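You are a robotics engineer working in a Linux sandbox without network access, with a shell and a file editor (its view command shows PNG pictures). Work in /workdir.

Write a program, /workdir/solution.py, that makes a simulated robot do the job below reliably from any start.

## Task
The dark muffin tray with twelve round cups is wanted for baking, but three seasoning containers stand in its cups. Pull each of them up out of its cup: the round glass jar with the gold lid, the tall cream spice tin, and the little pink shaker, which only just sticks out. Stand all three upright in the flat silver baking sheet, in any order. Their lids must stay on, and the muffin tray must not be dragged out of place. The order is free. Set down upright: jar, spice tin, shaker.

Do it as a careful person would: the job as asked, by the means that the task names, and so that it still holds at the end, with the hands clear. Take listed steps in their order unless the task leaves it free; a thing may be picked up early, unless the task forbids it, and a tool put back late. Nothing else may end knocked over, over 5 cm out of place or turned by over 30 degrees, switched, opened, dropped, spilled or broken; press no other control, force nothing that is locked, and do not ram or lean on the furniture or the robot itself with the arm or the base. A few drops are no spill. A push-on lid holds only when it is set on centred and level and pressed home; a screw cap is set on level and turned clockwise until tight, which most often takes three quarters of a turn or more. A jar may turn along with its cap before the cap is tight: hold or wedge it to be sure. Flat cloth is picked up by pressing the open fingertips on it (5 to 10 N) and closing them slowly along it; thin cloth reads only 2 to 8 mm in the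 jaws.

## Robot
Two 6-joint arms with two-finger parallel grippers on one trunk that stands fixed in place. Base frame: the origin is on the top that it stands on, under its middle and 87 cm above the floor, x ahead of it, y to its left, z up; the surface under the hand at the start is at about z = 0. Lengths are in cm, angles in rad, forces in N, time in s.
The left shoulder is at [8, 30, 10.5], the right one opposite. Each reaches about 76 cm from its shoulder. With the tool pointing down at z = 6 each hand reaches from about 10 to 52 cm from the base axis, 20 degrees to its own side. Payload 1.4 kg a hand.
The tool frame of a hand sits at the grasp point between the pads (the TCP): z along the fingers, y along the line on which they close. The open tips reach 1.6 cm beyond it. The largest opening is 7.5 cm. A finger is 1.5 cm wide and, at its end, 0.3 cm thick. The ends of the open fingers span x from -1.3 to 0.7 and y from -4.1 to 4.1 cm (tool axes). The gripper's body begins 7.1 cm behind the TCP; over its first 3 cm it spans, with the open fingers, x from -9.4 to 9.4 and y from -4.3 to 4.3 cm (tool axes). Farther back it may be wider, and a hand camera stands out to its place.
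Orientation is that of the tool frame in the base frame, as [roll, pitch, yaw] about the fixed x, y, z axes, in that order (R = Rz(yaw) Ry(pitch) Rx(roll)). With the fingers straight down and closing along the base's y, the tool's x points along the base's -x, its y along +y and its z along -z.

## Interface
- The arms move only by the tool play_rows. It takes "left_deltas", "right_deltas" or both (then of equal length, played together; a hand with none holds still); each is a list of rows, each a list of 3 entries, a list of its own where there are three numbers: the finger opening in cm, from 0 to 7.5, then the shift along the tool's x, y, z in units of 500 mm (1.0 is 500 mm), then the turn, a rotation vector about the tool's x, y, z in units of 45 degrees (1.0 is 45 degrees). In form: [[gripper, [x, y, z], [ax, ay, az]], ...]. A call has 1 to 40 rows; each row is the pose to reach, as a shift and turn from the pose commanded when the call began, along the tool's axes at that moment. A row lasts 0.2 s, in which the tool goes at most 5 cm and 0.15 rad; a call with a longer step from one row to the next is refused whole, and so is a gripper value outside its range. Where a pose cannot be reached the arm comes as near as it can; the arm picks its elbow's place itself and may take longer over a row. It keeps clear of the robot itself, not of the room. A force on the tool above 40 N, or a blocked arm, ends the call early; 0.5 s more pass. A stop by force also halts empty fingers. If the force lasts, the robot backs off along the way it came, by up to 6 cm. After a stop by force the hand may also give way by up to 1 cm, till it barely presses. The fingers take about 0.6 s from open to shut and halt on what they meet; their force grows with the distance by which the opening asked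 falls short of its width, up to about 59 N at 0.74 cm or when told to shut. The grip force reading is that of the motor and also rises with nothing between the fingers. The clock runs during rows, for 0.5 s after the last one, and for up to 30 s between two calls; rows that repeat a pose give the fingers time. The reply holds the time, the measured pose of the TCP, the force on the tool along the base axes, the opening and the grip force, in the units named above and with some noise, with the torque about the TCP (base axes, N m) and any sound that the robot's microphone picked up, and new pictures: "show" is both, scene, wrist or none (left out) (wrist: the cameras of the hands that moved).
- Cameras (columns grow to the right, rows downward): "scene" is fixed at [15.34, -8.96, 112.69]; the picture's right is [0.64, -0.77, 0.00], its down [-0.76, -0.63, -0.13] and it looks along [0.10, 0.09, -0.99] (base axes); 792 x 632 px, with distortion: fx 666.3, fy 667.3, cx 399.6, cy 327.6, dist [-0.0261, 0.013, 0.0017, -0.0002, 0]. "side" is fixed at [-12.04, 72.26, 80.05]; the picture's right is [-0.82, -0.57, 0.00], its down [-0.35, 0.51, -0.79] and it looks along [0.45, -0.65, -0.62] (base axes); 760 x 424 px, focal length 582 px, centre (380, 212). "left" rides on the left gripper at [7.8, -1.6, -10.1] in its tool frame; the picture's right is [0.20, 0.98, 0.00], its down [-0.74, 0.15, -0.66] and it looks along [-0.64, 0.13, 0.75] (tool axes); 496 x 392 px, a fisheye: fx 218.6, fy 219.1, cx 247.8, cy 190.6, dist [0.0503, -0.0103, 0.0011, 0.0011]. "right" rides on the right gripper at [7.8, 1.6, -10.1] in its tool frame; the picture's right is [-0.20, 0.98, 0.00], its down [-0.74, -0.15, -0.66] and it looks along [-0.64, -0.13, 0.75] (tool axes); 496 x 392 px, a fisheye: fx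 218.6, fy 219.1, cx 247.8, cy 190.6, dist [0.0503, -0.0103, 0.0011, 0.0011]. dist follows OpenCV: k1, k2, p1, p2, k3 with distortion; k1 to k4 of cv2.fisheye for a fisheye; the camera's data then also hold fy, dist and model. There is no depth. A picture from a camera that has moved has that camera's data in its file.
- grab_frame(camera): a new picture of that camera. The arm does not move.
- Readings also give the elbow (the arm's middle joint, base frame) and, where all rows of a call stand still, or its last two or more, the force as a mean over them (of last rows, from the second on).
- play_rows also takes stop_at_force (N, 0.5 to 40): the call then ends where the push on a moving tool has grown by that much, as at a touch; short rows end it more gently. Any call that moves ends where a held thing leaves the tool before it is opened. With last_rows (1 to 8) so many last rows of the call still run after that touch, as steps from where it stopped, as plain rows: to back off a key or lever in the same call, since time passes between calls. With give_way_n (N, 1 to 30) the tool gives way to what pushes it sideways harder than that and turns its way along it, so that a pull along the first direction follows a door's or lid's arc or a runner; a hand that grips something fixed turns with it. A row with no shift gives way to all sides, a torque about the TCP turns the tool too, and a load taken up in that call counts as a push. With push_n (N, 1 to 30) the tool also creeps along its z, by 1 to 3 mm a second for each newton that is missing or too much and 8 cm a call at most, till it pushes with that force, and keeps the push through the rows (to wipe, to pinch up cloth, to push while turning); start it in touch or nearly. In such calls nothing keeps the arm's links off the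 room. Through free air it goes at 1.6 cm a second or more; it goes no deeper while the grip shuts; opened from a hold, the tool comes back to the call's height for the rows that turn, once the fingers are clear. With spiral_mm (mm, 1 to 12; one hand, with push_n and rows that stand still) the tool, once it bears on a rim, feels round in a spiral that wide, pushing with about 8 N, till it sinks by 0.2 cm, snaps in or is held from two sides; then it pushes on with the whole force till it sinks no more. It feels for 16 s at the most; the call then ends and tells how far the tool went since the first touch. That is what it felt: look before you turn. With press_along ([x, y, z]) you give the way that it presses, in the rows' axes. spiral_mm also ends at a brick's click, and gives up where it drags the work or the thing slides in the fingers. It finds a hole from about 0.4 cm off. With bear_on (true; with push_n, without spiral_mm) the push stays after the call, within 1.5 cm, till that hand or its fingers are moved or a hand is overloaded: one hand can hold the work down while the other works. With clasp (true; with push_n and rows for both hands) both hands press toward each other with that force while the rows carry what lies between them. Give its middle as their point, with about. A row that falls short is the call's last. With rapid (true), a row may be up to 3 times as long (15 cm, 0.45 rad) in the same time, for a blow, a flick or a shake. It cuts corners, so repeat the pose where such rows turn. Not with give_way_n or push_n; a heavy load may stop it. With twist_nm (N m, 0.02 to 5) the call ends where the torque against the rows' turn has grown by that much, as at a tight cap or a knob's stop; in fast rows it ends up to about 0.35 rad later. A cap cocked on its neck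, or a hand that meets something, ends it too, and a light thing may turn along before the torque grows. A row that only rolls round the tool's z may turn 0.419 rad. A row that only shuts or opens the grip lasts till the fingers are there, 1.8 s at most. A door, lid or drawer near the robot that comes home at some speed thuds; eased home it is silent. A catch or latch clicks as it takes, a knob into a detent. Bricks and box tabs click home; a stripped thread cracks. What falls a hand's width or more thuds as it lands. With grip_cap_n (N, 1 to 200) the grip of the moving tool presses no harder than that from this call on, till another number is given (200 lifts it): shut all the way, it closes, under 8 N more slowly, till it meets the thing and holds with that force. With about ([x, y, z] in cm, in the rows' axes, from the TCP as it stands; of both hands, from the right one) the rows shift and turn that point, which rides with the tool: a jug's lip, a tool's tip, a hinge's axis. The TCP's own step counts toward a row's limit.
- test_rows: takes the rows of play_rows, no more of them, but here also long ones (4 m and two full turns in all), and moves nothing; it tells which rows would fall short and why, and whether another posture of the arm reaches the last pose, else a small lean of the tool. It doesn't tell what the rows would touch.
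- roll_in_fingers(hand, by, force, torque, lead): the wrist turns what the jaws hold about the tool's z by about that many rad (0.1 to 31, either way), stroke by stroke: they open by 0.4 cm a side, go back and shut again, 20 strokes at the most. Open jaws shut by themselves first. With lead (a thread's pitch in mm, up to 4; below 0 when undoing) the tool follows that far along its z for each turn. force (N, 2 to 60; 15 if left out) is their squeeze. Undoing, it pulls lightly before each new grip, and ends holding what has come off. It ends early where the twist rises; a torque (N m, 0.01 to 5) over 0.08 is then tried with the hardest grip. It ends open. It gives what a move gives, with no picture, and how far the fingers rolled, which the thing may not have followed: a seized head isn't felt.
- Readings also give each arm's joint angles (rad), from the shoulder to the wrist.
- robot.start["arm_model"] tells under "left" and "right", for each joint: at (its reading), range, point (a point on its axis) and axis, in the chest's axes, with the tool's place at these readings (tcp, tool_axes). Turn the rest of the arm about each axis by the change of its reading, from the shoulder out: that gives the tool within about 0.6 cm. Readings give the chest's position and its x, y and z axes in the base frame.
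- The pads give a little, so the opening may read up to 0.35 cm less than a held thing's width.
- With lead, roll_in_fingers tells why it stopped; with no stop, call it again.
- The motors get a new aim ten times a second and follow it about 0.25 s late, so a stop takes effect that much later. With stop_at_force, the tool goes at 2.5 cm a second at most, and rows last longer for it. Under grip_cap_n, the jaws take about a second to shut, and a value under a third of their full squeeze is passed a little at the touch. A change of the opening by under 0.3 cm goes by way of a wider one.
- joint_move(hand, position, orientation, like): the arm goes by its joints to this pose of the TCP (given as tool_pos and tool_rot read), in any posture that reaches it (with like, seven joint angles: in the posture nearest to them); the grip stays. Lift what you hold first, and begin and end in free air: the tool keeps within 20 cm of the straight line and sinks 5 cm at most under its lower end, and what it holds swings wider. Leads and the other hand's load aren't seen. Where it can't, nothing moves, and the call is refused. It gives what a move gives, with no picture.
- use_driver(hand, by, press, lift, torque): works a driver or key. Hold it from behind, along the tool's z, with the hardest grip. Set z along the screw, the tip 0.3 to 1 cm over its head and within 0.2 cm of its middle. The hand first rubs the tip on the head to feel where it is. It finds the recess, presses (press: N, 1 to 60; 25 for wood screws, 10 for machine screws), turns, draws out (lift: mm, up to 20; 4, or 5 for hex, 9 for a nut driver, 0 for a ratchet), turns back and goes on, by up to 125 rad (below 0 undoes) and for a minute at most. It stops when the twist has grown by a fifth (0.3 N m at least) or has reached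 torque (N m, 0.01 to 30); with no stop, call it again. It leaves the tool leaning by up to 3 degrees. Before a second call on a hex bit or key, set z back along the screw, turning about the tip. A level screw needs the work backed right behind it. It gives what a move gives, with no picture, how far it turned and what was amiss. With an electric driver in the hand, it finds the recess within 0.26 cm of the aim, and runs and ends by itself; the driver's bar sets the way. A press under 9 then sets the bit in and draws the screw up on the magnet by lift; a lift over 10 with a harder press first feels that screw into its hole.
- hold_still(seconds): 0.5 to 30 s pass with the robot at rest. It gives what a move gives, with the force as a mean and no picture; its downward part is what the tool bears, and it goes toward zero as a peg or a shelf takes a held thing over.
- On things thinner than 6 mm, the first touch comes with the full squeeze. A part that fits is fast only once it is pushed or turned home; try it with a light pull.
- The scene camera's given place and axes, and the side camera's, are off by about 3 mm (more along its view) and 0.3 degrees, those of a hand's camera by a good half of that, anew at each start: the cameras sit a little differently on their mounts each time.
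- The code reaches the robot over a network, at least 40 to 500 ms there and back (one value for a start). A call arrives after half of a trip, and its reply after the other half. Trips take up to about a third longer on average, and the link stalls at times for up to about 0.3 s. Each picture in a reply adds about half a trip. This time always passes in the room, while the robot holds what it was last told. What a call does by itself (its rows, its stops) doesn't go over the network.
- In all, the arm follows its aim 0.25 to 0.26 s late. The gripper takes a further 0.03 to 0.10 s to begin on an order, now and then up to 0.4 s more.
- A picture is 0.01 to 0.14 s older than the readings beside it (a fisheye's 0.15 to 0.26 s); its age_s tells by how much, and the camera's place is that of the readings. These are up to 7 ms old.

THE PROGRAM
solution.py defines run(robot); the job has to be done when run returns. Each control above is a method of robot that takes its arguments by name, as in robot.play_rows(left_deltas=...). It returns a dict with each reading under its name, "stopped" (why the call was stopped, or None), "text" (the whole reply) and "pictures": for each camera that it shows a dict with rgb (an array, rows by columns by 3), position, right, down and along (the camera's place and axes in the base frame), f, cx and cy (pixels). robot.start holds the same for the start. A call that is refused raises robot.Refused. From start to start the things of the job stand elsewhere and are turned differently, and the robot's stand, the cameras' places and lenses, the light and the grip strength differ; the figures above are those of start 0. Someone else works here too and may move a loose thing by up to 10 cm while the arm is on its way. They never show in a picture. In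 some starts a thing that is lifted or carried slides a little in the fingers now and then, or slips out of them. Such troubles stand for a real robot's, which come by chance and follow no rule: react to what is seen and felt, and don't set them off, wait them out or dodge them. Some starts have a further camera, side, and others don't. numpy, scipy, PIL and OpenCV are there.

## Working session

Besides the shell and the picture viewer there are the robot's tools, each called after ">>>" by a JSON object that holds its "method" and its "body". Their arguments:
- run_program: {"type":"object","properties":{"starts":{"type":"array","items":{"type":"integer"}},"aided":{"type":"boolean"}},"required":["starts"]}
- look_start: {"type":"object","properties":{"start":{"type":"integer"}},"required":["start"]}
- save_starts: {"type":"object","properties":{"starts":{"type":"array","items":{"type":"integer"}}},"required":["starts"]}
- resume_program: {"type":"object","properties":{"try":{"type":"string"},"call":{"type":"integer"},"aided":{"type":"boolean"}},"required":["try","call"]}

Start 0 reads:
clock: 0.0
left_tool_pos: [39.99, 29.74, 11.35]
left_tool_rot: [-3.136, 0.007, -3.138]
left_contact_force: [-0.4, -0.3, -0.4]
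left_ft_torque: [0.02, -0.01, 0.01]
left_opening: 7.51
left_gripper_force: 0.0
left_joint angles: [0.003, 0.429, 0.0, 1.346, 1.36, 1.566, 0.007]
left_elbow: [18.99, 29.9, 34.52]
right_tool_pos: [39.7, -29.76, 13.11]
right_tool_rot: [3.137, -0.001, 3.138]
right_contact_force: [-0.4, 0.1, -0.6]
right_ft_torque: [0.01, -0.01, 0.01]
right_opening: 7.51
right_gripper_force: 0.1
right_joint angles: [0.003, 0.433, 0.0, 1.272, 1.438, 1.566, 0.009]
right_elbow: [19.1, -29.91, 34.51]
chest position: [0.02, 0.01, 10.5]
chest axes: [[1.0, 0.0, 0.0], [0.0, 1.0, 0.0], [0.0, 0.0, 1.0]]
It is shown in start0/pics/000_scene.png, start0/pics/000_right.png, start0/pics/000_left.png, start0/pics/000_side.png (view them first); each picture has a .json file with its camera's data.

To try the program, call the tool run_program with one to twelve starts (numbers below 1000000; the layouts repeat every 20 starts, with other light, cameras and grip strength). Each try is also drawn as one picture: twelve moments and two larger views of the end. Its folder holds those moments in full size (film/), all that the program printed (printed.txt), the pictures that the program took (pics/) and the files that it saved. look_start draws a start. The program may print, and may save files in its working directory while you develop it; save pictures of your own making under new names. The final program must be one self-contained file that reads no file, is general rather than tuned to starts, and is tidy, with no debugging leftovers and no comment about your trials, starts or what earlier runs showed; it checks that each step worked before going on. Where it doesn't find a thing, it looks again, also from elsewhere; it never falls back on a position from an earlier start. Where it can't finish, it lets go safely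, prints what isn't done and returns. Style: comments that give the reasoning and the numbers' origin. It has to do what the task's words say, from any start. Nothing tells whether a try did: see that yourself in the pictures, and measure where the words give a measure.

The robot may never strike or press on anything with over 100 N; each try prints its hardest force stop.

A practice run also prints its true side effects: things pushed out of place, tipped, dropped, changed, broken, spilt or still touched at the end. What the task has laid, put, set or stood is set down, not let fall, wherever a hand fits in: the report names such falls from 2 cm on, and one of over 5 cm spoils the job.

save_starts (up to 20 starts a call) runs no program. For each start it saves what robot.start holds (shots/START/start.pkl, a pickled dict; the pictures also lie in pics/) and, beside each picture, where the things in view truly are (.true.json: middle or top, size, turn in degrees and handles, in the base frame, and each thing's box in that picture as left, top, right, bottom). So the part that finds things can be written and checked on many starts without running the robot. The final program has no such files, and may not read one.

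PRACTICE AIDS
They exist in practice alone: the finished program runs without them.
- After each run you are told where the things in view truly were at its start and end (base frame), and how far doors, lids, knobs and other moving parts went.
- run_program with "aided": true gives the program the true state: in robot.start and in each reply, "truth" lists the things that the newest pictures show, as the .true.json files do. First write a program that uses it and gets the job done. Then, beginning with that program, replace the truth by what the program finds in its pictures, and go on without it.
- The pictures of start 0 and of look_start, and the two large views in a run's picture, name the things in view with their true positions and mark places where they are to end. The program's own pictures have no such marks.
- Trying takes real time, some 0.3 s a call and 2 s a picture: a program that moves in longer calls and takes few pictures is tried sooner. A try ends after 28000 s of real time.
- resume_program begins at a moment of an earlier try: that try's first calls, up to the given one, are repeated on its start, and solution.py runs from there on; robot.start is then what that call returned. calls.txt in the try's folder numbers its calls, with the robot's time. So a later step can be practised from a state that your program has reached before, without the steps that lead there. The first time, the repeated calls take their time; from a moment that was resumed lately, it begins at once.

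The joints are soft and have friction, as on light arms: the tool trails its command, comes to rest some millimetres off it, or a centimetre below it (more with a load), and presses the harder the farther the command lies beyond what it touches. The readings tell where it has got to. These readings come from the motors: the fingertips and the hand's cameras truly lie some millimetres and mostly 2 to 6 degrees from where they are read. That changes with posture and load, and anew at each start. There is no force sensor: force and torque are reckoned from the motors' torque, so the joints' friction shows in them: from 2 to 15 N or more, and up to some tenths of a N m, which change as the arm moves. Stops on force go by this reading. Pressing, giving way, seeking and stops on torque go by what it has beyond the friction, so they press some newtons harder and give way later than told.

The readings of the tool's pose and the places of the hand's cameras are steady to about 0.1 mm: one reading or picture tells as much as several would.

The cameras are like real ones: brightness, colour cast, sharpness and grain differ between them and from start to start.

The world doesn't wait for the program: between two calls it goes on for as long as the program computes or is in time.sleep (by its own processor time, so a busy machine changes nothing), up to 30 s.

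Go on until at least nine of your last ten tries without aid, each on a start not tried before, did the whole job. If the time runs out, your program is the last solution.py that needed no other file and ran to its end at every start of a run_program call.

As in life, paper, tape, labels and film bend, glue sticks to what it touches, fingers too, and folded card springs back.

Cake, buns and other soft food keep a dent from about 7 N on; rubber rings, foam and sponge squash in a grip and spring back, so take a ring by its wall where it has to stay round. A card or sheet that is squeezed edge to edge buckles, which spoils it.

```bash
cd /workdir; ls -laR . | head -50; for f in start0/pics/*.json; do echo $f; cat $f; echo; done; nproc; free -g; python3 -c "import cv2, scipy, numpy; print(cv2.__version__, scipy.__version__, numpy.__version__)"; python3 --version
```

```text
.:
total 16
drwxr-xr-x  4 agent agent 4096 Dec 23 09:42 .
drwxr-xr-x 22 root  root  4096 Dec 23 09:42 ..
drwxr-xr-x  2 agent agent 4096 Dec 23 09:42 pics
drwxr-xr-x  3 agent agent 4096 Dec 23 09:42 start0

./pics:
total 8
drwxr-xr-x 2 agent agent 4096 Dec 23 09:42 .
drwxr-xr-x 4 agent agent 4096 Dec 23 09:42 ..

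./start0:
total 12
drwxr-xr-x 3 agent agent 4096 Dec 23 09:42 .
drwxr-xr-x 4 agent agent 4096 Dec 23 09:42 ..
drwxr-xr-x 2 agent agent 4096 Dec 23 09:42 pics

./start0/pics:
total 1588
drwxr-xr-x 2 agent agent   4096 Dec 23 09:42 .
drwxr-xr-x 3 agent agent   4096 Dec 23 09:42 ..
-rw-r--r-- 1 agent agent    270 Jan  1  1970 000_left.json
-rw-r--r-- 1 agent agent 236694 Jan  1  1970 000_left.png
-rw-r--r-- 1 agent agent    272 Jan  1  1970 000_right.json
-rw-r--r-- 1 agent agent 246941 Jan  1  1970 000_right.png
-rw-r--r-- 1 agent agent    273 Jan  1  1970 000_scene.json
-rw-r--r-- 1 agent agent 682465 Jan  1  1970 000_scene.png
-rw-r--r-- 1 agent agent    196 Jan  1  1970 000_side.json
-rw-r--r-- 1 agent agent 429156 Jan  1  1970 000_side.png
start0/pics/000_left.json
{"position": [32.15, 28.19, 21.41], "right": [-0.2069, 0.9783, -0.0063], "down": [0.7336, 0.1595, 0.6606], "along": [0.6473, 0.132, -0.7508], "f": 218.6, "cx": 247.8, "cy": 190.6, "fy": 219.1, "dist": [0.0503, -0.0103, 0.0011, 0.0011], "model": "fisheye", "age_s": 0.24}
start0/pics/000_right.json
{"position": [32.09, -28.19, 23.18], "right": [0.2057, 0.9786, 0.0031], "down": [0.7401, -0.1577, 0.6538], "along": [0.6403, -0.1322, -0.7566], "f": 218.6, "cx": 247.8, "cy": 190.6, "fy": 219.1, "dist": [0.0503, -0.0103, 0.0011, 0.0011], "model": "fisheye", "age_s": 0.24}
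start0/pics/000_scene.json
{"position": [15.34, -8.96, 112.69], "right": [0.6399, -0.7685, 0.0], "down": [-0.7615, -0.6341, -0.1342], "along": [0.1031, 0.0858, -0.991], "f": 666.3, "cx": 399.6, "cy": 327.6, "fy": 667.3, "dist": [-0.0261, 0.013, 0.0017, -0.0002, 0], "model": "radial", "age_s": 0.096}
start0/pics/000_side.json
{"position": [-12.04, 72.26, 80.05], "right": [-0.8215, -0.5702, 0.0], "down": [-0.3513, 0.5062, -0.7876], "along": [0.4491, -0.647, -0.6162], "f": 582.5, "cx": 380.0, "cy": 212.0, "age_s": 0.072}
2
               total        used        free      shared  buff/cache   available
Mem:               3           0           3           0           0           3
Swap:              0           0           0
4.12.0 1.16.1 2.3.5
Python 3.13.15
```

View /workdir/start0/pics/000_scene.png

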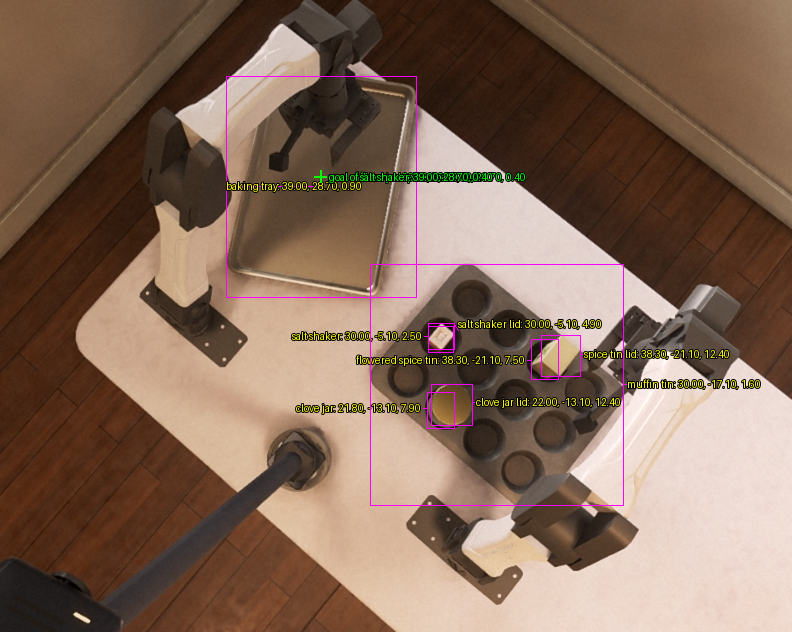

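View /workdir/start0/pics/000_right.png

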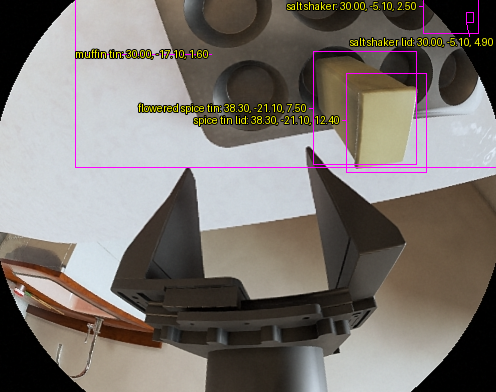

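View /workdir/start0/pics/000_left.png

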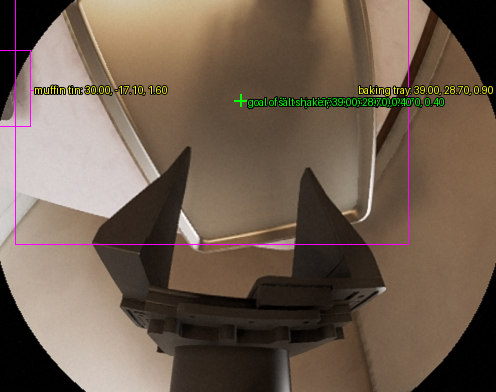

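View /workdir/start0/pics/000_side.png

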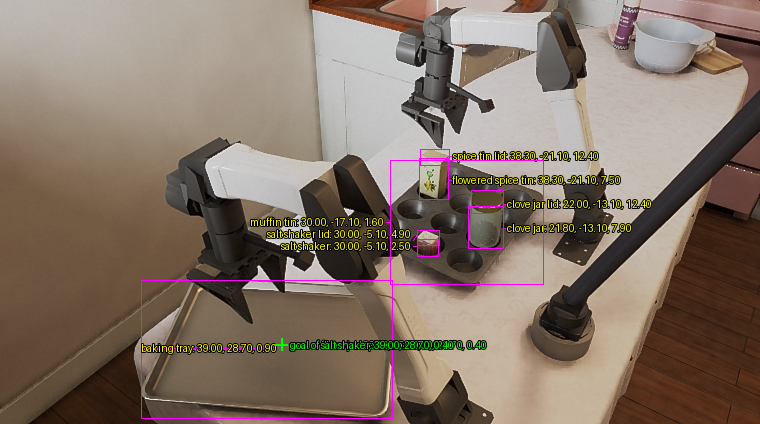

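>>> {"method": "save_starts", "body": {"starts": [0,1,2,3,4,5,6,7,8,9,10,11,12,13,14,15,16,17,18,19]}}

```text
shots/0: start.pkl, pics/000_scene.true.json, pics/000_right.true.json, pics/000_left.true.json, pics/000_side.true.json
shots/1: start.pkl, pics/000_scene.true.json, pics/000_right.true.json, pics/000_left.true.json, pics/000_side.true.json
shots/2: start.pkl, pics/000_scene.true.json, pics/000_right.true.json, pics/000_left.true.json, pics/000_side.true.json
shots/3: start.pkl, pics/000_scene.true.json, pics/000_right.true.json, pics/000_left.true.json, pics/000_side.true.json
shots/4: start.pkl, pics/000_scene.true.json, pics/000_right.true.json, pics/000_left.true.json, pics/000_side.true.json
shots/5: start.pkl, pics/000_scene.true.json, pics/000_right.true.json, pics/000_left.true.json, pics/000_side.true.json
shots/6: start.pkl, pics/000_scene.true.json, pics/000_right.true.json, pics/000_left.true.json, pics/000_side.true.json
shots/7: start.pkl, pics/000_scene.true.json, pics/000_right.true.json, pics/000_left.true.json, pics/000_side.true.json
shots/8: start.pkl, pics/000_scene.true.json, pics/000_right.true.json, pics/000_left.true.json, pics/000_side.true.json
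shots/9: start.pkl, pics/000_scene.true.json, pics/000_right.true.json, pics/000_left.true.json, pics/000_side.true.json
shots/10: start.pkl, pics/000_scene.true.json, pics/000_right.true.json, pics/000_left.true.json, pics/000_side.true.json
shots/11: start.pkl, pics/000_scene.true.json, pics/000_right.true.json, pics/000_left.true.json, pics/000_side.true.json
shots/12: start.pkl, pics/000_scene.true.json, pics/000_right.true.json, pics/000_left.true.json, pics/000_side.true.json
shots/13: start.pkl, pics/000_scene.true.json, pics/000_right.true.json, pics/000_left.true.json, pics/000_side.true.json
shots/14: start.pkl, pics/000_scene.true.json, pics/000_right.true.json, pics/000_left.true.json, pics/000_side.true.json
shots/15: start.pkl, pics/000_scene.true.json, pics/000_right.true.json, pics/000_left.true.json, pics/000_side.true.json
shots/16: start.pkl, pics/000_scene.true.json, pics/000_right.true.json, pics/000_left.true.json, pics/000_side.true.json
shots/17: start.pkl, pics/000_scene.true.json, pics/000_right.true.json, pics/000_left.true.json, pics/000_side.true.json
shots/18: start.pkl, pics/000_scene.true.json, pics/000_right.true.json, pics/000_left.true.json, pics/000_side.true.json
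shots/19: start.pkl, pics/000_scene.true.json, pics/000_right.true.json, pics/000_left.true.json, pics/000_side.true.json
```

```bash
cd /workdir; ls -R shots/0; cat shots/0/pics/000_scene.true.json; python3 -c "
import pickle,pprint
s=pickle.load(open('shots/0/start.pkl','rb'))
for k,v in s.items():
    if k=='pictures':
        for c,p in v.items(): print(c,{a:(b.shape if a=='rgb' else b) for a,b in p.items()})
    else: print(k,':'); pprint.pprint(v,width=200)
"
```

```text
shots/0:
pics
start.pkl

shots/0/pics:
000_left.json
000_left.png
000_left.true.json
000_right.json
000_right.png
000_right.true.json
000_scene.json
000_scene.png
000_scene.true.json
000_side.json
000_side.png
000_side.true.json
{"time_s": 0.0, "things": [{"name": "clove jar", "centre": [21.8, -13.1, 7.9], "size": [6.2, 6.2, 9.7], "yaw": 180.0, "tilt": 3, "foot_top_z": [2.9, 12.9], "box": [427, 392, 454, 428]}, {"name": "baking sheet", "top": [39.0, 28.7, 0.4], "size": [35.5, 23.5], "yaw": 30.0}, {"name": "flowered spice tin", "centre": [38.3, -21.1, 7.5], "size": [5.0, 3.5, 9.1], "yaw": -180.0, "tilt": 0, "foot_top_z": [3.0, 12.1], "box": [531, 339, 558, 379]}, {"name": "salt shaker", "centre": [30.0, -5.1, 2.5], "size": [3.4, 2.8, 4.2], "yaw": 180.0, "tilt": 0, "foot_top_z": [0.4, 4.6], "box": [428, 326, 453, 352]}, {"name": "spice tin lid", "centre": [38.3, -21.1, 12.4], "size": [5.2, 3.7, 0.5], "yaw": -180.0, "tilt": 0, "foot_top_z": [12.1, 12.6], "box": [541, 335, 580, 376]}, {"name": "baking tray", "centre": [39.0, 28.7, 0.9], "size": [39.0, 27.0, 1.8], "yaw": 30.0, "tilt": 0, "foot_top_z": [0.0, 1.8], "box": [226, 76, 416, 297]}, {"name": "muffin tin", "centre": [30.0, -17.1, 1.6], "size": [35.0, 26.5, 3.3], "yaw": -90.0, "tilt": 0, "foot_top_z": [0.0, 3.3], "box": [370, 264, 623, 505]}, {"name":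 "clove jar lid", "centre": [22.0, -13.1, 12.4], "size": [6.2, 6.2, 1.2], "yaw": 180.0, "tilt": 3, "foot_top_z": [11.7, 13.2], "box": [431, 384, 472, 425]}, {"name": "salt shaker lid", "centre": [30.0, -5.1, 4.9], "size": [3.4, 2.8, 0.5], "yaw": 180.0, "tilt": 0, "foot_top_z": [4.6, 5.1], "box": [428, 323, 454, 349]}]}stopped :
None
text :
('clock: 0.0\n'
 'left_tool_pos: [39.99, 29.74, 11.35]\n'
 'left_tool_rot: [-3.136, 0.007, -3.138]\n'
 'left_contact_force: [-0.4, -0.3, -0.4]\n'
 'left_ft_torque: [0.02, -0.01, 0.01]\n'
 'left_opening: 7.51\n'
 'left_gripper_force: 0.0\n'
 'left_joint angles: [0.003, 0.429, 0.0, 1.346, 1.36, 1.566, 0.007]\n'
 'left_elbow: [18.99, 29.9, 34.52]\n'
 'right_tool_pos: [39.7, -29.76, 13.11]\n'
 'right_tool_rot: [3.137, -0.001, 3.138]\n'
 'right_contact_force: [-0.4, 0.1, -0.6]\n'
 'right_ft_torque: [0.01, -0.01, 0.01]\n'
 'right_opening: 7.51\n'
 'right_gripper_force: 0.1\n'
 'right_joint angles: [0.003, 0.433, 0.0, 1.272, 1.438, 1.566, 0.009]\n'
 'right_elbow: [19.1, -29.91, 34.51]\n'
 'chest position: [0.02, 0.01, 10.5]\n'
 'chest axes: [[1.0, 0.0, 0.0], [0.0, 1.0, 0.0], [0.0, 0.0, 1.0]]')
clock :
0.0
left_tool_pos :
[39.99, 29.74, 11.35]
left_tool_rot :
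[-3.136, 0.007, -3.138]
left_contact_force :
[-0.4, -0.3, -0.4]
left_ft_torque :
[0.02, -0.01, 0.01]
left_opening :
7.51
left_gripper_force :
0.0
left_joint angles :
[0.003, 0.429, 0.0, 1.346, 1.36, 1.566, 0.007]
left_elbow :
[18.99, 29.9, 34.52]
right_tool_pos :
[39.7, -29.76, 13.11]
right_tool_rot :
[3.137, -0.001, 3.138]
right_contact_force :
[-0.4, 0.1, -0.6]
right_ft_torque :
[0.01, -0.01, 0.01]
right_opening :
7.51
right_gripper_force :
0.1
right_joint angles :
[0.003, 0.433, 0.0, 1.272, 1.438, 1.566, 0.009]
right_elbow :
[19.1, -29.91, 34.51]
chest position :
[0.02, 0.01, 10.5]
chest axes :
[[1.0, 0.0, 0.0], [0.0, 1.0, 0.0], [0.0, 0.0, 1.0]]
scene {'position': array([ 15.34,  -8.96, 112.69]), 'right': array([ 0.6399, -0.7685,  0.    ]), 'down': array([-0.7615, -0.6341, -0.1342]), 'along': array([ 0.1031,  0.0858, -0.991 ]), 'f': 666.3, 'cx': 399.6, 'cy': 327.6, 'fy': 667.3, 'dist': array([-0.0261,  0.013 ,  0.0017, -0.0002,  0.    ]), 'model': 'radial', 'age_s': 0.096, 'rgb': (632, 792, 3)}
right {'position': array([ 32.09, -28.19,  23.18]), 'right': array([0.2057, 0.9786, 0.0031]), 'down': array([ 0.7401, -0.1577,  0.6538]), 'along': array([ 0.6403, -0.1322, -0.7566]), 'f': 218.6, 'cx': 247.8, 'cy': 190.6, 'fy': 219.1, 'dist': array([ 0.0503, -0.0103,  0.0011,  0.0011]), 'model': 'fisheye', 'age_s': 0.24, 'rgb': (392, 496, 3)}
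left {'position': array([32.15, 28.19, 21.41]), 'right': array([-0.2069,  0.9783, -0.0063]), 'down': array([0.7336, 0.1595, 0.6606]), 'along': array([ 0.6473,  0.132 , -0.7508]), 'f': 218.6, 'cx': 247.8, 'cy': 190.6, 'fy': 219.1, 'dist': array([ 0.0503, -0.0103,  0.0011,  0.0011]), 'model': 'fisheye', 'age_s': 0.24, 'rgb': (392, 496, 3)}
side {'position': array([-12.04,  72.26,  80.05]), 'right': array([-0.8215, -0.5702,  0.    ]), 'down': array([-0.3513,  0.5062, -0.7876]), 'along': array([ 0.4491, -0.647 , -0.6162]), 'f': 582.5, 'cx': 380.0, 'cy': 212.0, 'age_s': 0.072, 'rgb': (424, 760, 3)}
arm_model :
{'left': {'at': [0.00419, 0.42918, 0.0, 1.34582, 1.35926, 1.56626, 0.00716],
          'axis': [[0.0, 0.0, -1.0], [0.0043, 1.0, 0.0], [0.0, 0.0, 0.0], [0.0043, 1.0, 0.0], [0.0043, 1.0, 0.0], [1.0, -0.0043, 0.0072], [-0.0072, 0.0046, 1.0]],
          'point': [[6.0, 30.0, -4.09], [8.0, 29.99, 0.0], [8.0, 29.99, 0.0], [18.99, 29.94, 24.01], [44.19, 29.83, 24.91], [48.2, 29.82, 17.54], [44.27, 29.82, 13.99]],
          'range': [[-2.58309, 3.01942], [-1.53589, 2.05949], [0.0, 0.0], [0.03491, 3.05433], [-1.53589, 1.53589], [0.03491, 3.10669], [-2.05949, 2.05949]],
          'slides': [False, False, False, False, False, False, False],
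          'tcp': [39.97, 29.75, 0.85],
          'tool_axes': [[-1.0, -0.0029, -0.0072], [-0.0029, 1.0, -0.0046], [0.0072, -0.0046, -1.0]]},
 'right': {'at': [0.00419, 0.43267, 0.0, 1.27217, 1.43867, 1.56626, 0.00803],
           'axis': [[0.0, 0.0, 1.0], [-0.0043, 1.0, 0.0], [0.0, 0.0, 0.0], [-0.0043, 1.0, 0.0], [-0.0043, 1.0, 0.0], [-1.0, -0.0043, 0.0022], [-0.0022, 0.0045, -1.0]],
           'point': [[6.0, -30.0, -4.09], [8.0, -29.99, 0.0], [8.0, -29.99, 0.0], [19.07, -29.94, 23.97], [44.15, -29.83, 26.64], [48.09, -29.82, 19.23], [44.13, -29.82, 15.71]],
           'range': [[-2.58309, 3.01942], [-1.53589, 2.05949], [0.0, 0.0], [0.03491, 3.05433], [-1.53589, 1.53589], [0.03491, 3.10669], [-2.05949, 2.05949]],
           'slides': [False, False, False, False, False, False, False],
           'tcp': [39.7, -29.75, 2.62],
           'tool_axes': [[-1.0, 0.0038, 0.0022], [0.0038, 1.0, 0.0045], [-0.0022, 0.0045, -1.0]]}}
```

```bash
cd /workdir; cat > /workdir/summ.py <<'E'
import pickle,json,glob,sys
import numpy as np
for i in map(int,sys.argv[1:]):
    s=pickle.load(open(f'shots/{i}/start.pkl','rb'))
    T={}
    for f in glob.glob(f'shots/{i}/pics/*.true.json'):
        for t in json.load(open(f))['things']: T.setdefault(t['name'],t)
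    print('==',i,list(s['pictures']),'L',s['left_tool_pos'],'R',s['right_tool_pos'],'chest',s['chest position'])
    p=s['pictures']['scene']; print('   scene',p['position'],p['along'],p['right'],p['f'],p['rgb'].shape)
    if 'side' in s['pictures']:
        p=s['pictures']['side']; print('   side',p['position'],p['along'],p['f'],p['rgb'].shape)
    for n in sorted(T):
        t=T[n]
        if 'lid' in n or n=='baking sheet': continue
        print('   ',n,t.get('centre',t.get('top')),t['size'],t['yaw'],t.get('tilt'),t.get('foot_top_z'))
E
python3 summ.py $(seq 0 19)
```

```text
== 0 ['scene', 'right', 'left', 'side'] L [39.99, 29.74, 11.35] R [39.7, -29.76, 13.11] chest [0.02, 0.01, 10.5]
   scene [ 15.34  -8.96 112.69] [ 0.1031  0.0858 -0.991 ] [ 0.6399 -0.7685  0.    ] 666.3 (632, 792, 3)
   side [-12.04  72.26  80.05] [ 0.4491 -0.647  -0.6162] 582.5 (424, 760, 3)
    baking tray [39.0, 28.7, 0.9] [39.0, 27.0, 1.8] 30.0 0 [0.0, 1.8]
    clove jar [21.8, -13.1, 7.9] [6.2, 6.2, 9.7] 180.0 3 [2.9, 12.9]
    flowered spice tin [38.3, -21.1, 7.5] [5.0, 3.5, 9.1] -180.0 0 [3.0, 12.1]
    muffin tin [30.0, -17.1, 1.6] [35.0, 26.5, 3.3] -90.0 0 [0.0, 3.3]
    salt shaker [30.0, -5.1, 2.5] [3.4, 2.8, 4.2] 180.0 0 [0.4, 4.6]
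== 1 ['scene', 'right', 'left', 'side'] L [39.93, 29.76, 12.49] R [39.72, -29.77, 13.1] chest [0.02, 0.0, 10.5]
   scene [  7.43  -1.13 111.74] [ 0.2388  0.0285 -0.9707] [ 0.1184 -0.993   0.    ] 776.4 (632, 792, 3)
   side [84.49 68.48 79.96] [-0.4341 -0.5064 -0.7451] 377.4 (424, 760, 3)
    baking tray [43.6, 31.9, 0.9] [39.0, 27.0, 1.8] -35.0 0 [0.0, 1.8]
    clove jar [27.8, -6.0, 7.9] [6.2, 6.2, 9.7] 180.0 3 [2.9, 12.9]
    flowered spice tin [44.3, -14.0, 7.5] [5.0, 3.5, 9.1] -180.0 0 [3.0, 12.1]
    muffin tin [36.0, -10.0, 1.6] [35.0, 26.5, 3.3] -90.0 0 [0.0, 3.3]
    salt shaker [36.0, 2.0, 2.5] [3.4, 2.8, 4.2] 180.0 0 [0.4, 4.6]
== 2 ['scene', 'right', 'left', 'side'] L [39.81, 29.74, 13.39] R [39.83, -29.74, 13.12] chest [-0.01, 0.01, 10.49]
   scene [29.21 21.41 99.31] [-0.1285 -0.261  -0.9567] [-0.8972  0.4417  0.    ] 752.1 (632, 792, 3)
   side [ 66.89 -52.81  79.15] [-0.4911  0.5089 -0.707 ] 526.0 (424, 760, 3)
    baking tray [30.9, -26.0, 0.9] [39.0, 27.0, 1.8] -100.0 0 [0.0, 1.8]
    clove jar [44.0, 11.0, 7.9] [6.2, 6.2, 9.7] 0.0 3 [2.9, 12.9]
    flowered spice tin [27.5, 19.0, 7.5] [5.0, 3.5, 9.1] 0.0 0 [3.0, 12.1]
    muffin tin [35.8, 15.0, 1.6] [35.0, 26.5, 3.3] 90.0 0 [0.0, 3.3]
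    salt shaker [35.8, 3.0, 2.5] [3.4, 2.8, 4.2] 0.0 0 [0.4, 4.6]
== 3 ['scene', 'right', 'left', 'side'] L [39.72, 29.74, 13.34] R [39.76, -29.73, 13.17] chest [0.0, -0.01, 10.47]
   scene [  5.38  -5.64 112.25] [ 0.1431  0.0311 -0.9892] [ 0.2125 -0.9772  0.    ] 803.1 (632, 792, 3)
   side [-16.13  65.51  90.98] [ 0.4174 -0.5331 -0.736 ] 582.5 (424, 760, 3)
    baking tray [33.9, 36.0, 0.9] [39.0, 27.0, 1.8] 96.0 0 [0.0, 1.8]
    clove jar [16.8, -2.0, 7.9] [6.2, 6.2, 9.7] 180.0 3 [2.9, 12.9]
    flowered spice tin [33.3, -10.0, 7.5] [5.0, 3.5, 9.1] -180.0 0 [3.0, 12.1]
    muffin tin [25.0, -6.0, 1.6] [35.0, 26.5, 3.3] -90.0 0 [0.0, 3.3]
    salt shaker [25.0, 6.0, 2.5] [3.4, 2.8, 4.2] 180.0 0 [0.4, 4.6]
== 4 ['scene', 'right', 'left', 'side'] L [39.66, 29.72, 13.17] R [39.8, -29.75, 13.08] chest [0.01, -0.01, 10.52]
   scene [ 55.62  -6.18 103.39] [-0.2941  0.1362 -0.946 ] [0.4203 0.9074 0.    ] 834.4 (632, 792, 3)
   side [-56.05  76.03  77.41] [ 0.6834 -0.5603 -0.4679] 582.5 (424, 760, 3)
    baking tray [35.9, 23.4, 0.9] [39.0, 27.0, 1.8] -5.0 0 [0.0, 1.8]
    clove jar [25.7, -11.0, 7.9] [6.2, 6.2, 9.7] 180.0 3 [2.9, 12.9]
    flowered spice tin [42.2, -19.0, 7.5] [5.0, 3.5, 9.1] -180.0 0 [3.0, 12.1]
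    muffin tin [33.9, -15.0, 1.6] [35.0, 26.5, 3.3] -90.0 0 [0.0, 3.3]
    salt shaker [33.9, -3.0, 2.5] [3.4, 2.8, 4.2] 180.0 0 [0.4, 4.6]
== 5 ['scene', 'right', 'left', 'side'] L [39.68, 29.75, 13.26] R [38.93, -21.91, 13.11] chest [0.01, 0.0, 10.5]
   scene [ 18.19  13.61 108.67] [ 0.1411 -0.2182 -0.9657] [-0.8397 -0.543   0.    ] 717.9 (632, 792, 3)
   side [ 18.24  89.96 106.02] [ 0.1045 -0.6888 -0.7174] 582.5 (424, 760, 3)
    baking tray [43.4, 13.7, 0.9] [39.0, 27.0, 1.8] -13.0 0 [0.0, 1.8]
    clove jar [21.8, -24.4, 7.9] [6.2, 6.2, 9.7] 180.0 3 [2.9, 12.9]
    flowered spice tin [38.3, -32.4, 7.5] [5.0, 3.5, 9.1] -180.0 0 [3.0, 12.1]
    muffin tin [30.0, -28.4, 1.6] [35.0, 26.5, 3.3] -90.0 0 [0.0, 3.3]
    salt shaker [30.0, -16.4, 2.5] [3.4, 2.8, 4.2] 180.0 0 [0.4, 4.6]
== 6 ['scene', 'right', 'left', 'side'] L [39.73, 29.72, 13.22] R [39.87, -29.8, 13.11] chest [-0.01, -0.02, 10.48]
   scene [ 31.49 -30.26 101.72] [-0.0468  0.4089 -0.9114] [0.9935 0.1136 0.    ] 846.6 (632, 792, 3)
   side [21.64 60.89 91.64] [ 0.1279 -0.5489 -0.8261] 478.1 (424, 760, 3)
    baking tray [36.9, 30.0, 0.9] [39.0, 27.0, 1.8] -8.0 0 [0.0, 1.8]
    clove jar [32.4, -6.0, 7.9] [6.2, 6.2, 9.7] 180.0 3 [2.9, 12.9]
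    flowered spice tin [48.9, -14.0, 7.5] [5.0, 3.5, 9.1] -180.0 0 [3.0, 12.1]
    muffin tin [40.6, -10.0, 1.6] [35.0, 26.5, 3.3] -90.0 0 [0.0, 3.3]
    salt shaker [40.6, 2.0, 2.5] [3.4, 2.8, 4.2] 180.0 0 [0.4, 4.6]
== 7 ['scene', 'right', 'left', 'side'] L [39.9, 29.75, 13.13] R [30.6, -29.75, 13.08] chest [0.01, -0.02, 10.5]
   scene [ 13.87  -1.12 111.06] [ 0.0379 -0.0048 -0.9993] [-0.9993  0.     -0.0379] 740.6 (632, 792, 3)
   side [ 66.87 -33.52  93.85] [-0.3984  0.3915 -0.8294] 568.6 (424, 760, 3)
    baking tray [36.7, 24.8, 0.9] [39.0, 27.0, 1.8] -19.0 0 [0.0, 1.8]
    clove jar [21.8, -17.1, 7.9] [6.2, 6.2, 9.7] 180.0 3 [2.9, 12.9]
    flowered spice tin [38.3, -25.1, 7.5] [5.0, 3.5, 9.1] -180.0 0 [3.0, 12.1]
    muffin tin [30.0, -21.1, 1.6] [35.0, 26.5, 3.3] -90.0 0 [0.0, 3.3]
    salt shaker [30.0, -9.1, 2.5] [3.4, 2.8, 4.2] 180.0 0 [0.4, 4.6]
== 8 ['scene', 'right', 'left', 'side'] L [39.85, 29.76, 12.65] R [39.96, -29.72, 13.06] chest [0.01, 0.0, 10.49]
   scene [ 19.29 -11.89 106.54] [ 0.132   0.1381 -0.9816] [ 0.723  -0.6909  0.    ] 846.6 (632, 792, 3)
   side [ 77.   -60.95  63.76] [-0.3449  0.7689 -0.5384] 582.5 (424, 760, 3)
    baking tray [42.0, 31.8, 0.9] [39.0, 27.0, 1.8] -180.0 0 [0.0, 1.8]
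    clove jar [34.5, -6.0, 7.9] [6.2, 6.2, 9.7] 180.0 3 [2.9, 12.9]
    flowered spice tin [51.0, -14.0, 7.5] [5.0, 3.5, 9.1] -180.0 0 [3.0, 12.1]
    muffin tin [42.7, -10.0, 1.6] [35.0, 26.5, 3.3] -90.0 0 [0.0, 3.3]
    salt shaker [42.7, 2.0, 2.5] [3.4, 2.8, 4.2] 180.0 0 [0.4, 4.6]
== 9 ['scene', 'right', 'left', 'side'] L [39.96, 29.72, 12.13] R [39.74, -29.8, 13.11] chest [0.01, -0.01, 10.49]
   scene [ 28.85  14.24 101.88] [-0.1016 -0.1354 -0.9856] [-0.7998  0.6003  0.    ] 618.2 (632, 792, 3)
   side [ -3.72 -59.99  80.31] [ 0.2602  0.5637 -0.7839] 399.5 (424, 760, 3)
    baking tray [33.5, -32.2, 0.9] [39.0, 27.0, 1.8] 2.0 0 [0.0, 1.8]
    clove jar [41.9, 11.0, 7.9] [6.2, 6.2, 9.7] 0.0 3 [2.9, 12.9]
    flowered spice tin [25.4, 19.0, 7.5] [5.0, 3.5, 9.1] 0.0 0 [3.0, 12.1]
    muffin tin [33.7, 15.0, 1.6] [35.0, 26.5, 3.3] 90.0 0 [0.0, 3.3]
    salt shaker [33.7, 3.0, 2.5] [3.4, 2.8, 4.2] 0.0 0 [0.4, 4.6]
== 10 ['scene', 'right', 'left', 'side'] L [39.76, 29.7, 13.3] R [39.89, -29.72, 13.1] chest [-0.01, -0.01, 10.51]
   scene [  9.68  -0.76 119.42] [ 0.2332  0.1056 -0.9667] [ 0.4127 -0.9109  0.    ] 696.3 (632, 792, 3)
   side [-4.54 98.19 82.64] [ 0.3982 -0.6439 -0.6533] 582.5 (424, 760, 3)
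    baking tray [41.3, 52.7, 0.9] [39.0, 27.0, 1.8] -136.0 0 [0.0, 1.8]
    clove jar [21.8, 13.3, 7.9] [6.2, 6.2, 9.7] 180.0 3 [2.9, 12.9]
    flowered spice tin [38.3, 5.3, 7.5] [5.0, 3.5, 9.1] -180.0 0 [3.0, 12.1]
    muffin tin [30.0, 9.3, 1.6] [35.0, 26.5, 3.3] -90.0 0 [0.0, 3.3]
    salt shaker [30.0, 21.3, 2.5] [3.4, 2.8, 4.2] 180.0 0 [0.4, 4.6]
== 11 ['scene', 'right', 'left', 'side'] L [39.66, 29.72, 13.18] R [39.96, -29.76, 13.08] chest [0.01, 0.01, 10.52]
   scene [ 56.06 -18.58  98.12] [-0.2548  0.224  -0.9407] [0.6603 0.751  0.    ] 660.1 (632, 792, 3)
   side [90.47 42.1  66.14] [-0.5925 -0.4642 -0.6583] 447.2 (424, 760, 3)
    baking tray [34.9, 17.8, 0.9] [39.0, 27.0, 1.8] 8.0 0 [0.0, 1.8]
    clove jar [35.1, -16.0, 7.9] [6.2, 6.2, 9.7] 180.0 3 [2.9, 12.9]
    flowered spice tin [51.6, -24.0, 7.5] [5.0, 3.5, 9.1] -180.0 0 [3.0, 12.1]
    muffin tin [43.3, -20.0, 1.6] [35.0, 26.5, 3.3] -90.0 0 [0.0, 3.3]
    salt shaker [43.3, -8.0, 2.5] [3.4, 2.8, 4.2] 180.0 0 [0.4, 4.6]
== 12 ['scene', 'right', 'left', 'side'] L [39.85, 29.72, 13.49] R [39.76, -29.72, 13.12] chest [-0.02, -0.0, 10.5]
   scene [ 36.89  -9.34 105.08] [-0.077   0.1101 -0.9909] [0.8194 0.5733 0.    ] 736.9 (632, 792, 3)
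   side [98.83 35.87 61.56] [-0.7017 -0.382  -0.6014] 466.3 (424, 760, 3)
    baking tray [36.0, 20.0, 0.9] [39.0, 27.0, 1.8] -6.0 0 [0.0, 1.8]
    clove jar [30.1, -11.0, 7.9] [6.2, 6.2, 9.7] 180.0 3 [2.9, 12.9]
    flowered spice tin [46.6, -19.0, 7.5] [5.0, 3.5, 9.1] -180.0 0 [3.0, 12.1]
    muffin tin [38.3, -15.0, 1.6] [35.0, 26.5, 3.3] -90.0 0 [0.0, 3.3]
    salt shaker [38.3, -3.0, 2.5] [3.4, 2.8, 4.2] 180.0 0 [0.4, 4.6]
== 13 ['scene', 'right', 'left', 'side'] L [39.9, 29.7, 13.21] R [39.71, -29.76, 13.13] chest [0.0, 0.01, 10.52]
   scene [ 41.66  13.09 100.82] [-0.1423 -0.2027 -0.9689] [-0.8184  0.5746  0.    ] 621.0 (632, 792, 3)
   side [ 38.04 -60.07  83.7 ] [-0.1293  0.5434 -0.8295] 496.3 (424, 760, 3)
    baking tray [46.0, 1.1, 0.9] [39.0, 27.0, 1.8] -179.0 0 [0.0, 1.8]
    clove jar [21.8, -31.0, 7.9] [6.2, 6.2, 9.7] 180.0 3 [2.9, 12.9]
    flowered spice tin [38.3, -39.0, 7.5] [5.0, 3.5, 9.1] -180.0 0 [3.0, 12.1]
    muffin tin [30.0, -35.0, 1.6] [35.0, 26.5, 3.3] -90.0 0 [0.0, 3.3]
    salt shaker [30.0, -23.0, 2.5] [3.4, 2.8, 4.2] 180.0 0 [0.4, 4.6]
== 14 ['scene', 'right', 'left', 'side'] L [39.75, 29.72, 13.21] R [39.94, -29.77, 13.08] chest [0.01, 0.02, 10.51]
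   scene [ 13.88  -4.21 112.41] [ 0.0986  0.0275 -0.9948] [ 0.2684 -0.9633  0.    ] 832.1 (632, 792, 3)
   side [-5.7  63.   91.07] [ 0.4087 -0.5555 -0.7241] 582.5 (424, 760, 3)
    baking tray [38.5, 30.2, 0.9] [39.0, 27.0, 1.8] -36.0 0 [0.0, 1.8]
    clove jar [25.5, -11.0, 7.9] [6.2, 6.2, 9.7] 180.0 3 [2.9, 12.9]
    flowered spice tin [42.0, -19.0, 7.5] [5.0, 3.5, 9.1] -180.0 0 [3.0, 12.1]
    muffin tin [33.7, -15.0, 1.6] [35.0, 26.5, 3.3] -90.0 0 [0.0, 3.3]
    salt shaker [33.7, -3.0, 2.5] [3.4, 2.8, 4.2] 180.0 0 [0.4, 4.6]
== 15 ['scene', 'right', 'left', 'side'] L [39.69, 29.75, 13.18] R [38.85, -21.96, 13.09] chest [-0.01, -0.01, 10.49]
   scene [ 24.5   20.92 110.69] [-0.0258 -0.1849 -0.9824] [-0.9904  0.1381  0.    ] 572.7 (632, 792, 3)
   side [ 43.24 -51.95  91.9 ] [-0.2218  0.5    -0.8372] 468.2 (424, 760, 3)
    baking tray [32.8, 20.8, 0.9] [39.0, 27.0, 1.8] -117.0 0 [0.0, 1.8]
    clove jar [21.8, -24.9, 7.9] [6.2, 6.2, 9.7] 180.0 3 [2.9, 12.9]
    flowered spice tin [38.3, -32.9, 7.5] [5.0, 3.5, 9.1] -180.0 0 [3.0, 12.1]
    muffin tin [30.0, -28.9, 1.6] [35.0, 26.5, 3.3] -90.0 0 [0.0, 3.3]
    salt shaker [30.0, -16.9, 2.5] [3.4, 2.8, 4.2] 180.0 0 [0.4, 4.6]
== 16 ['scene', 'right', 'left', 'side'] L [39.83, 29.74, 13.64] R [39.91, -29.74, 13.1] chest [0.02, 0.02, 10.5]
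   scene [ 22.63 -18.15 140.76] [-0.0053  0.1828 -0.9831] [0.9996 0.0288 0.    ] 846.6 (632, 792, 3)
   side [-40.01  75.   104.57] [ 0.5361 -0.525  -0.6611] 582.5 (424, 760, 3)
    baking tray [28.7, 28.7, 0.9] [39.0, 27.0, 1.8] -96.0 0 [0.0, 1.8]
    clove jar [26.0, -11.0, 7.9] [6.2, 6.2, 9.7] 180.0 3 [2.9, 12.9]
    flowered spice tin [42.5, -19.0, 7.5] [5.0, 3.5, 9.1] -180.0 0 [3.0, 12.1]
    muffin tin [34.2, -15.0, 1.6] [35.0, 26.5, 3.3] -90.0 0 [0.0, 3.3]
    salt shaker [34.2, -3.0, 2.5] [3.4, 2.8, 4.2] 180.0 0 [0.4, 4.6]
== 17 ['scene', 'right', 'left', 'side'] L [39.85, 29.69, 13.16] R [39.77, -29.75, 13.12] chest [-0.01, 0.0, 10.5]
   scene [ 29.87   6.9  106.58] [-0.0907 -0.042  -0.995 ] [-0.4203  0.9074  0.    ] 653.8 (632, 792, 3)
   side [ 20.79 -63.87  90.06] [-0.0043  0.5369 -0.8437] 392.8 (424, 760, 3)
    baking tray [36.8, -28.6, 0.9] [39.0, 27.0, 1.8] 136.0 0 [0.0, 1.8]
    clove jar [38.7, 11.0, 7.9] [6.2, 6.2, 9.7] 0.0 3 [2.9, 12.9]
    flowered spice tin [22.2, 19.0, 7.5] [5.0, 3.5, 9.1] 0.0 0 [3.0, 12.1]
    muffin tin [30.5, 15.0, 1.6] [35.0, 26.5, 3.3] 90.0 0 [0.0, 3.3]
    salt shaker [30.5, 3.0, 2.5] [3.4, 2.8, 4.2] 0.0 0 [0.4, 4.6]
== 18 ['scene', 'right', 'left', 'side'] L [39.93, 29.74, 12.34] R [39.83, -29.73, 13.12] chest [0.01, 0.01, 10.49]
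   scene [ 11.69   9.44 146.6 ] [ 0.1265 -0.0158 -0.9918] [-0.1236 -0.9923  0.    ] 846.6 (632, 792, 3)
   side [-29.03  90.23  99.95] [ 0.5008 -0.6159 -0.6082] 582.5 (424, 760, 3)
    baking tray [38.7, 29.1, 0.9] [39.0, 27.0, 1.8] 30.0 0 [0.0, 1.8]
    clove jar [29.1, -11.0, 7.9] [6.2, 6.2, 9.7] 180.0 3 [2.9, 12.9]
    flowered spice tin [45.6, -19.0, 7.5] [5.0, 3.5, 9.1] -180.0 0 [3.0, 12.1]
    muffin tin [37.3, -15.0, 1.6] [35.0, 26.5, 3.3] -90.0 0 [0.0, 3.3]
    salt shaker [37.3, -3.0, 2.5] [3.4, 2.8, 4.2] 180.0 0 [0.4, 4.6]
== 19 ['scene', 'right', 'left', 'side'] L [39.72, 29.72, 13.19] R [30.72, -29.75, 13.08] chest [0.02, -0.01, 10.49]
   scene [ 63.32 -10.16 102.35] [-0.3789  0.1581 -0.9118] [0.3851 0.9229 0.    ] 829.4 (632, 792, 3)
   side [-15.27  65.96  65.72] [ 0.5002 -0.7131 -0.4912] 582.5 (424, 760, 3)
    baking tray [40.5, 15.3, 0.9] [39.0, 27.0, 1.8] 164.0 0 [0.0, 1.8]
    clove jar [21.8, -19.1, 7.9] [6.2, 6.2, 9.7] 180.0 3 [2.9, 12.9]
    flowered spice tin [38.3, -27.1, 7.5] [5.0, 3.5, 9.1] -180.0 0 [3.0, 12.1]
    muffin tin [30.0, -23.1, 1.6] [35.0, 26.5, 3.3] -90.0 0 [0.0, 3.3]
    salt shaker [30.0, -11.1, 2.5] [3.4, 2.8, 4.2] 180.0 0 [0.4, 4.6]
```

```bash
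cd /workdir; mkdir -p v; python3 -c "
import pickle,cv2,numpy as np
for g in range(0,20,6):
    ims=[]
    for i in range(g,min(g+6,20)):
        s=pickle.load(open(f'shots/{i}/start.pkl','rb'))
        im=cv2.resize(s['pictures']['scene']['rgb'][:,:,::-1],(660,526),interpolation=cv2.INTER_AREA)
        cv2.putText(im,str(i),(5,25),0,1,(0,255,0),2)
        ims.append(im)
    while len(ims)<6: ims.append(np.zeros_like(ims[0]))
    cv2.imwrite(f'v/m{g}.png',np.vstack([np.hstack(ims[:3]),np.hstack(ims[3:])]))
"
```

```text
(no output)
```

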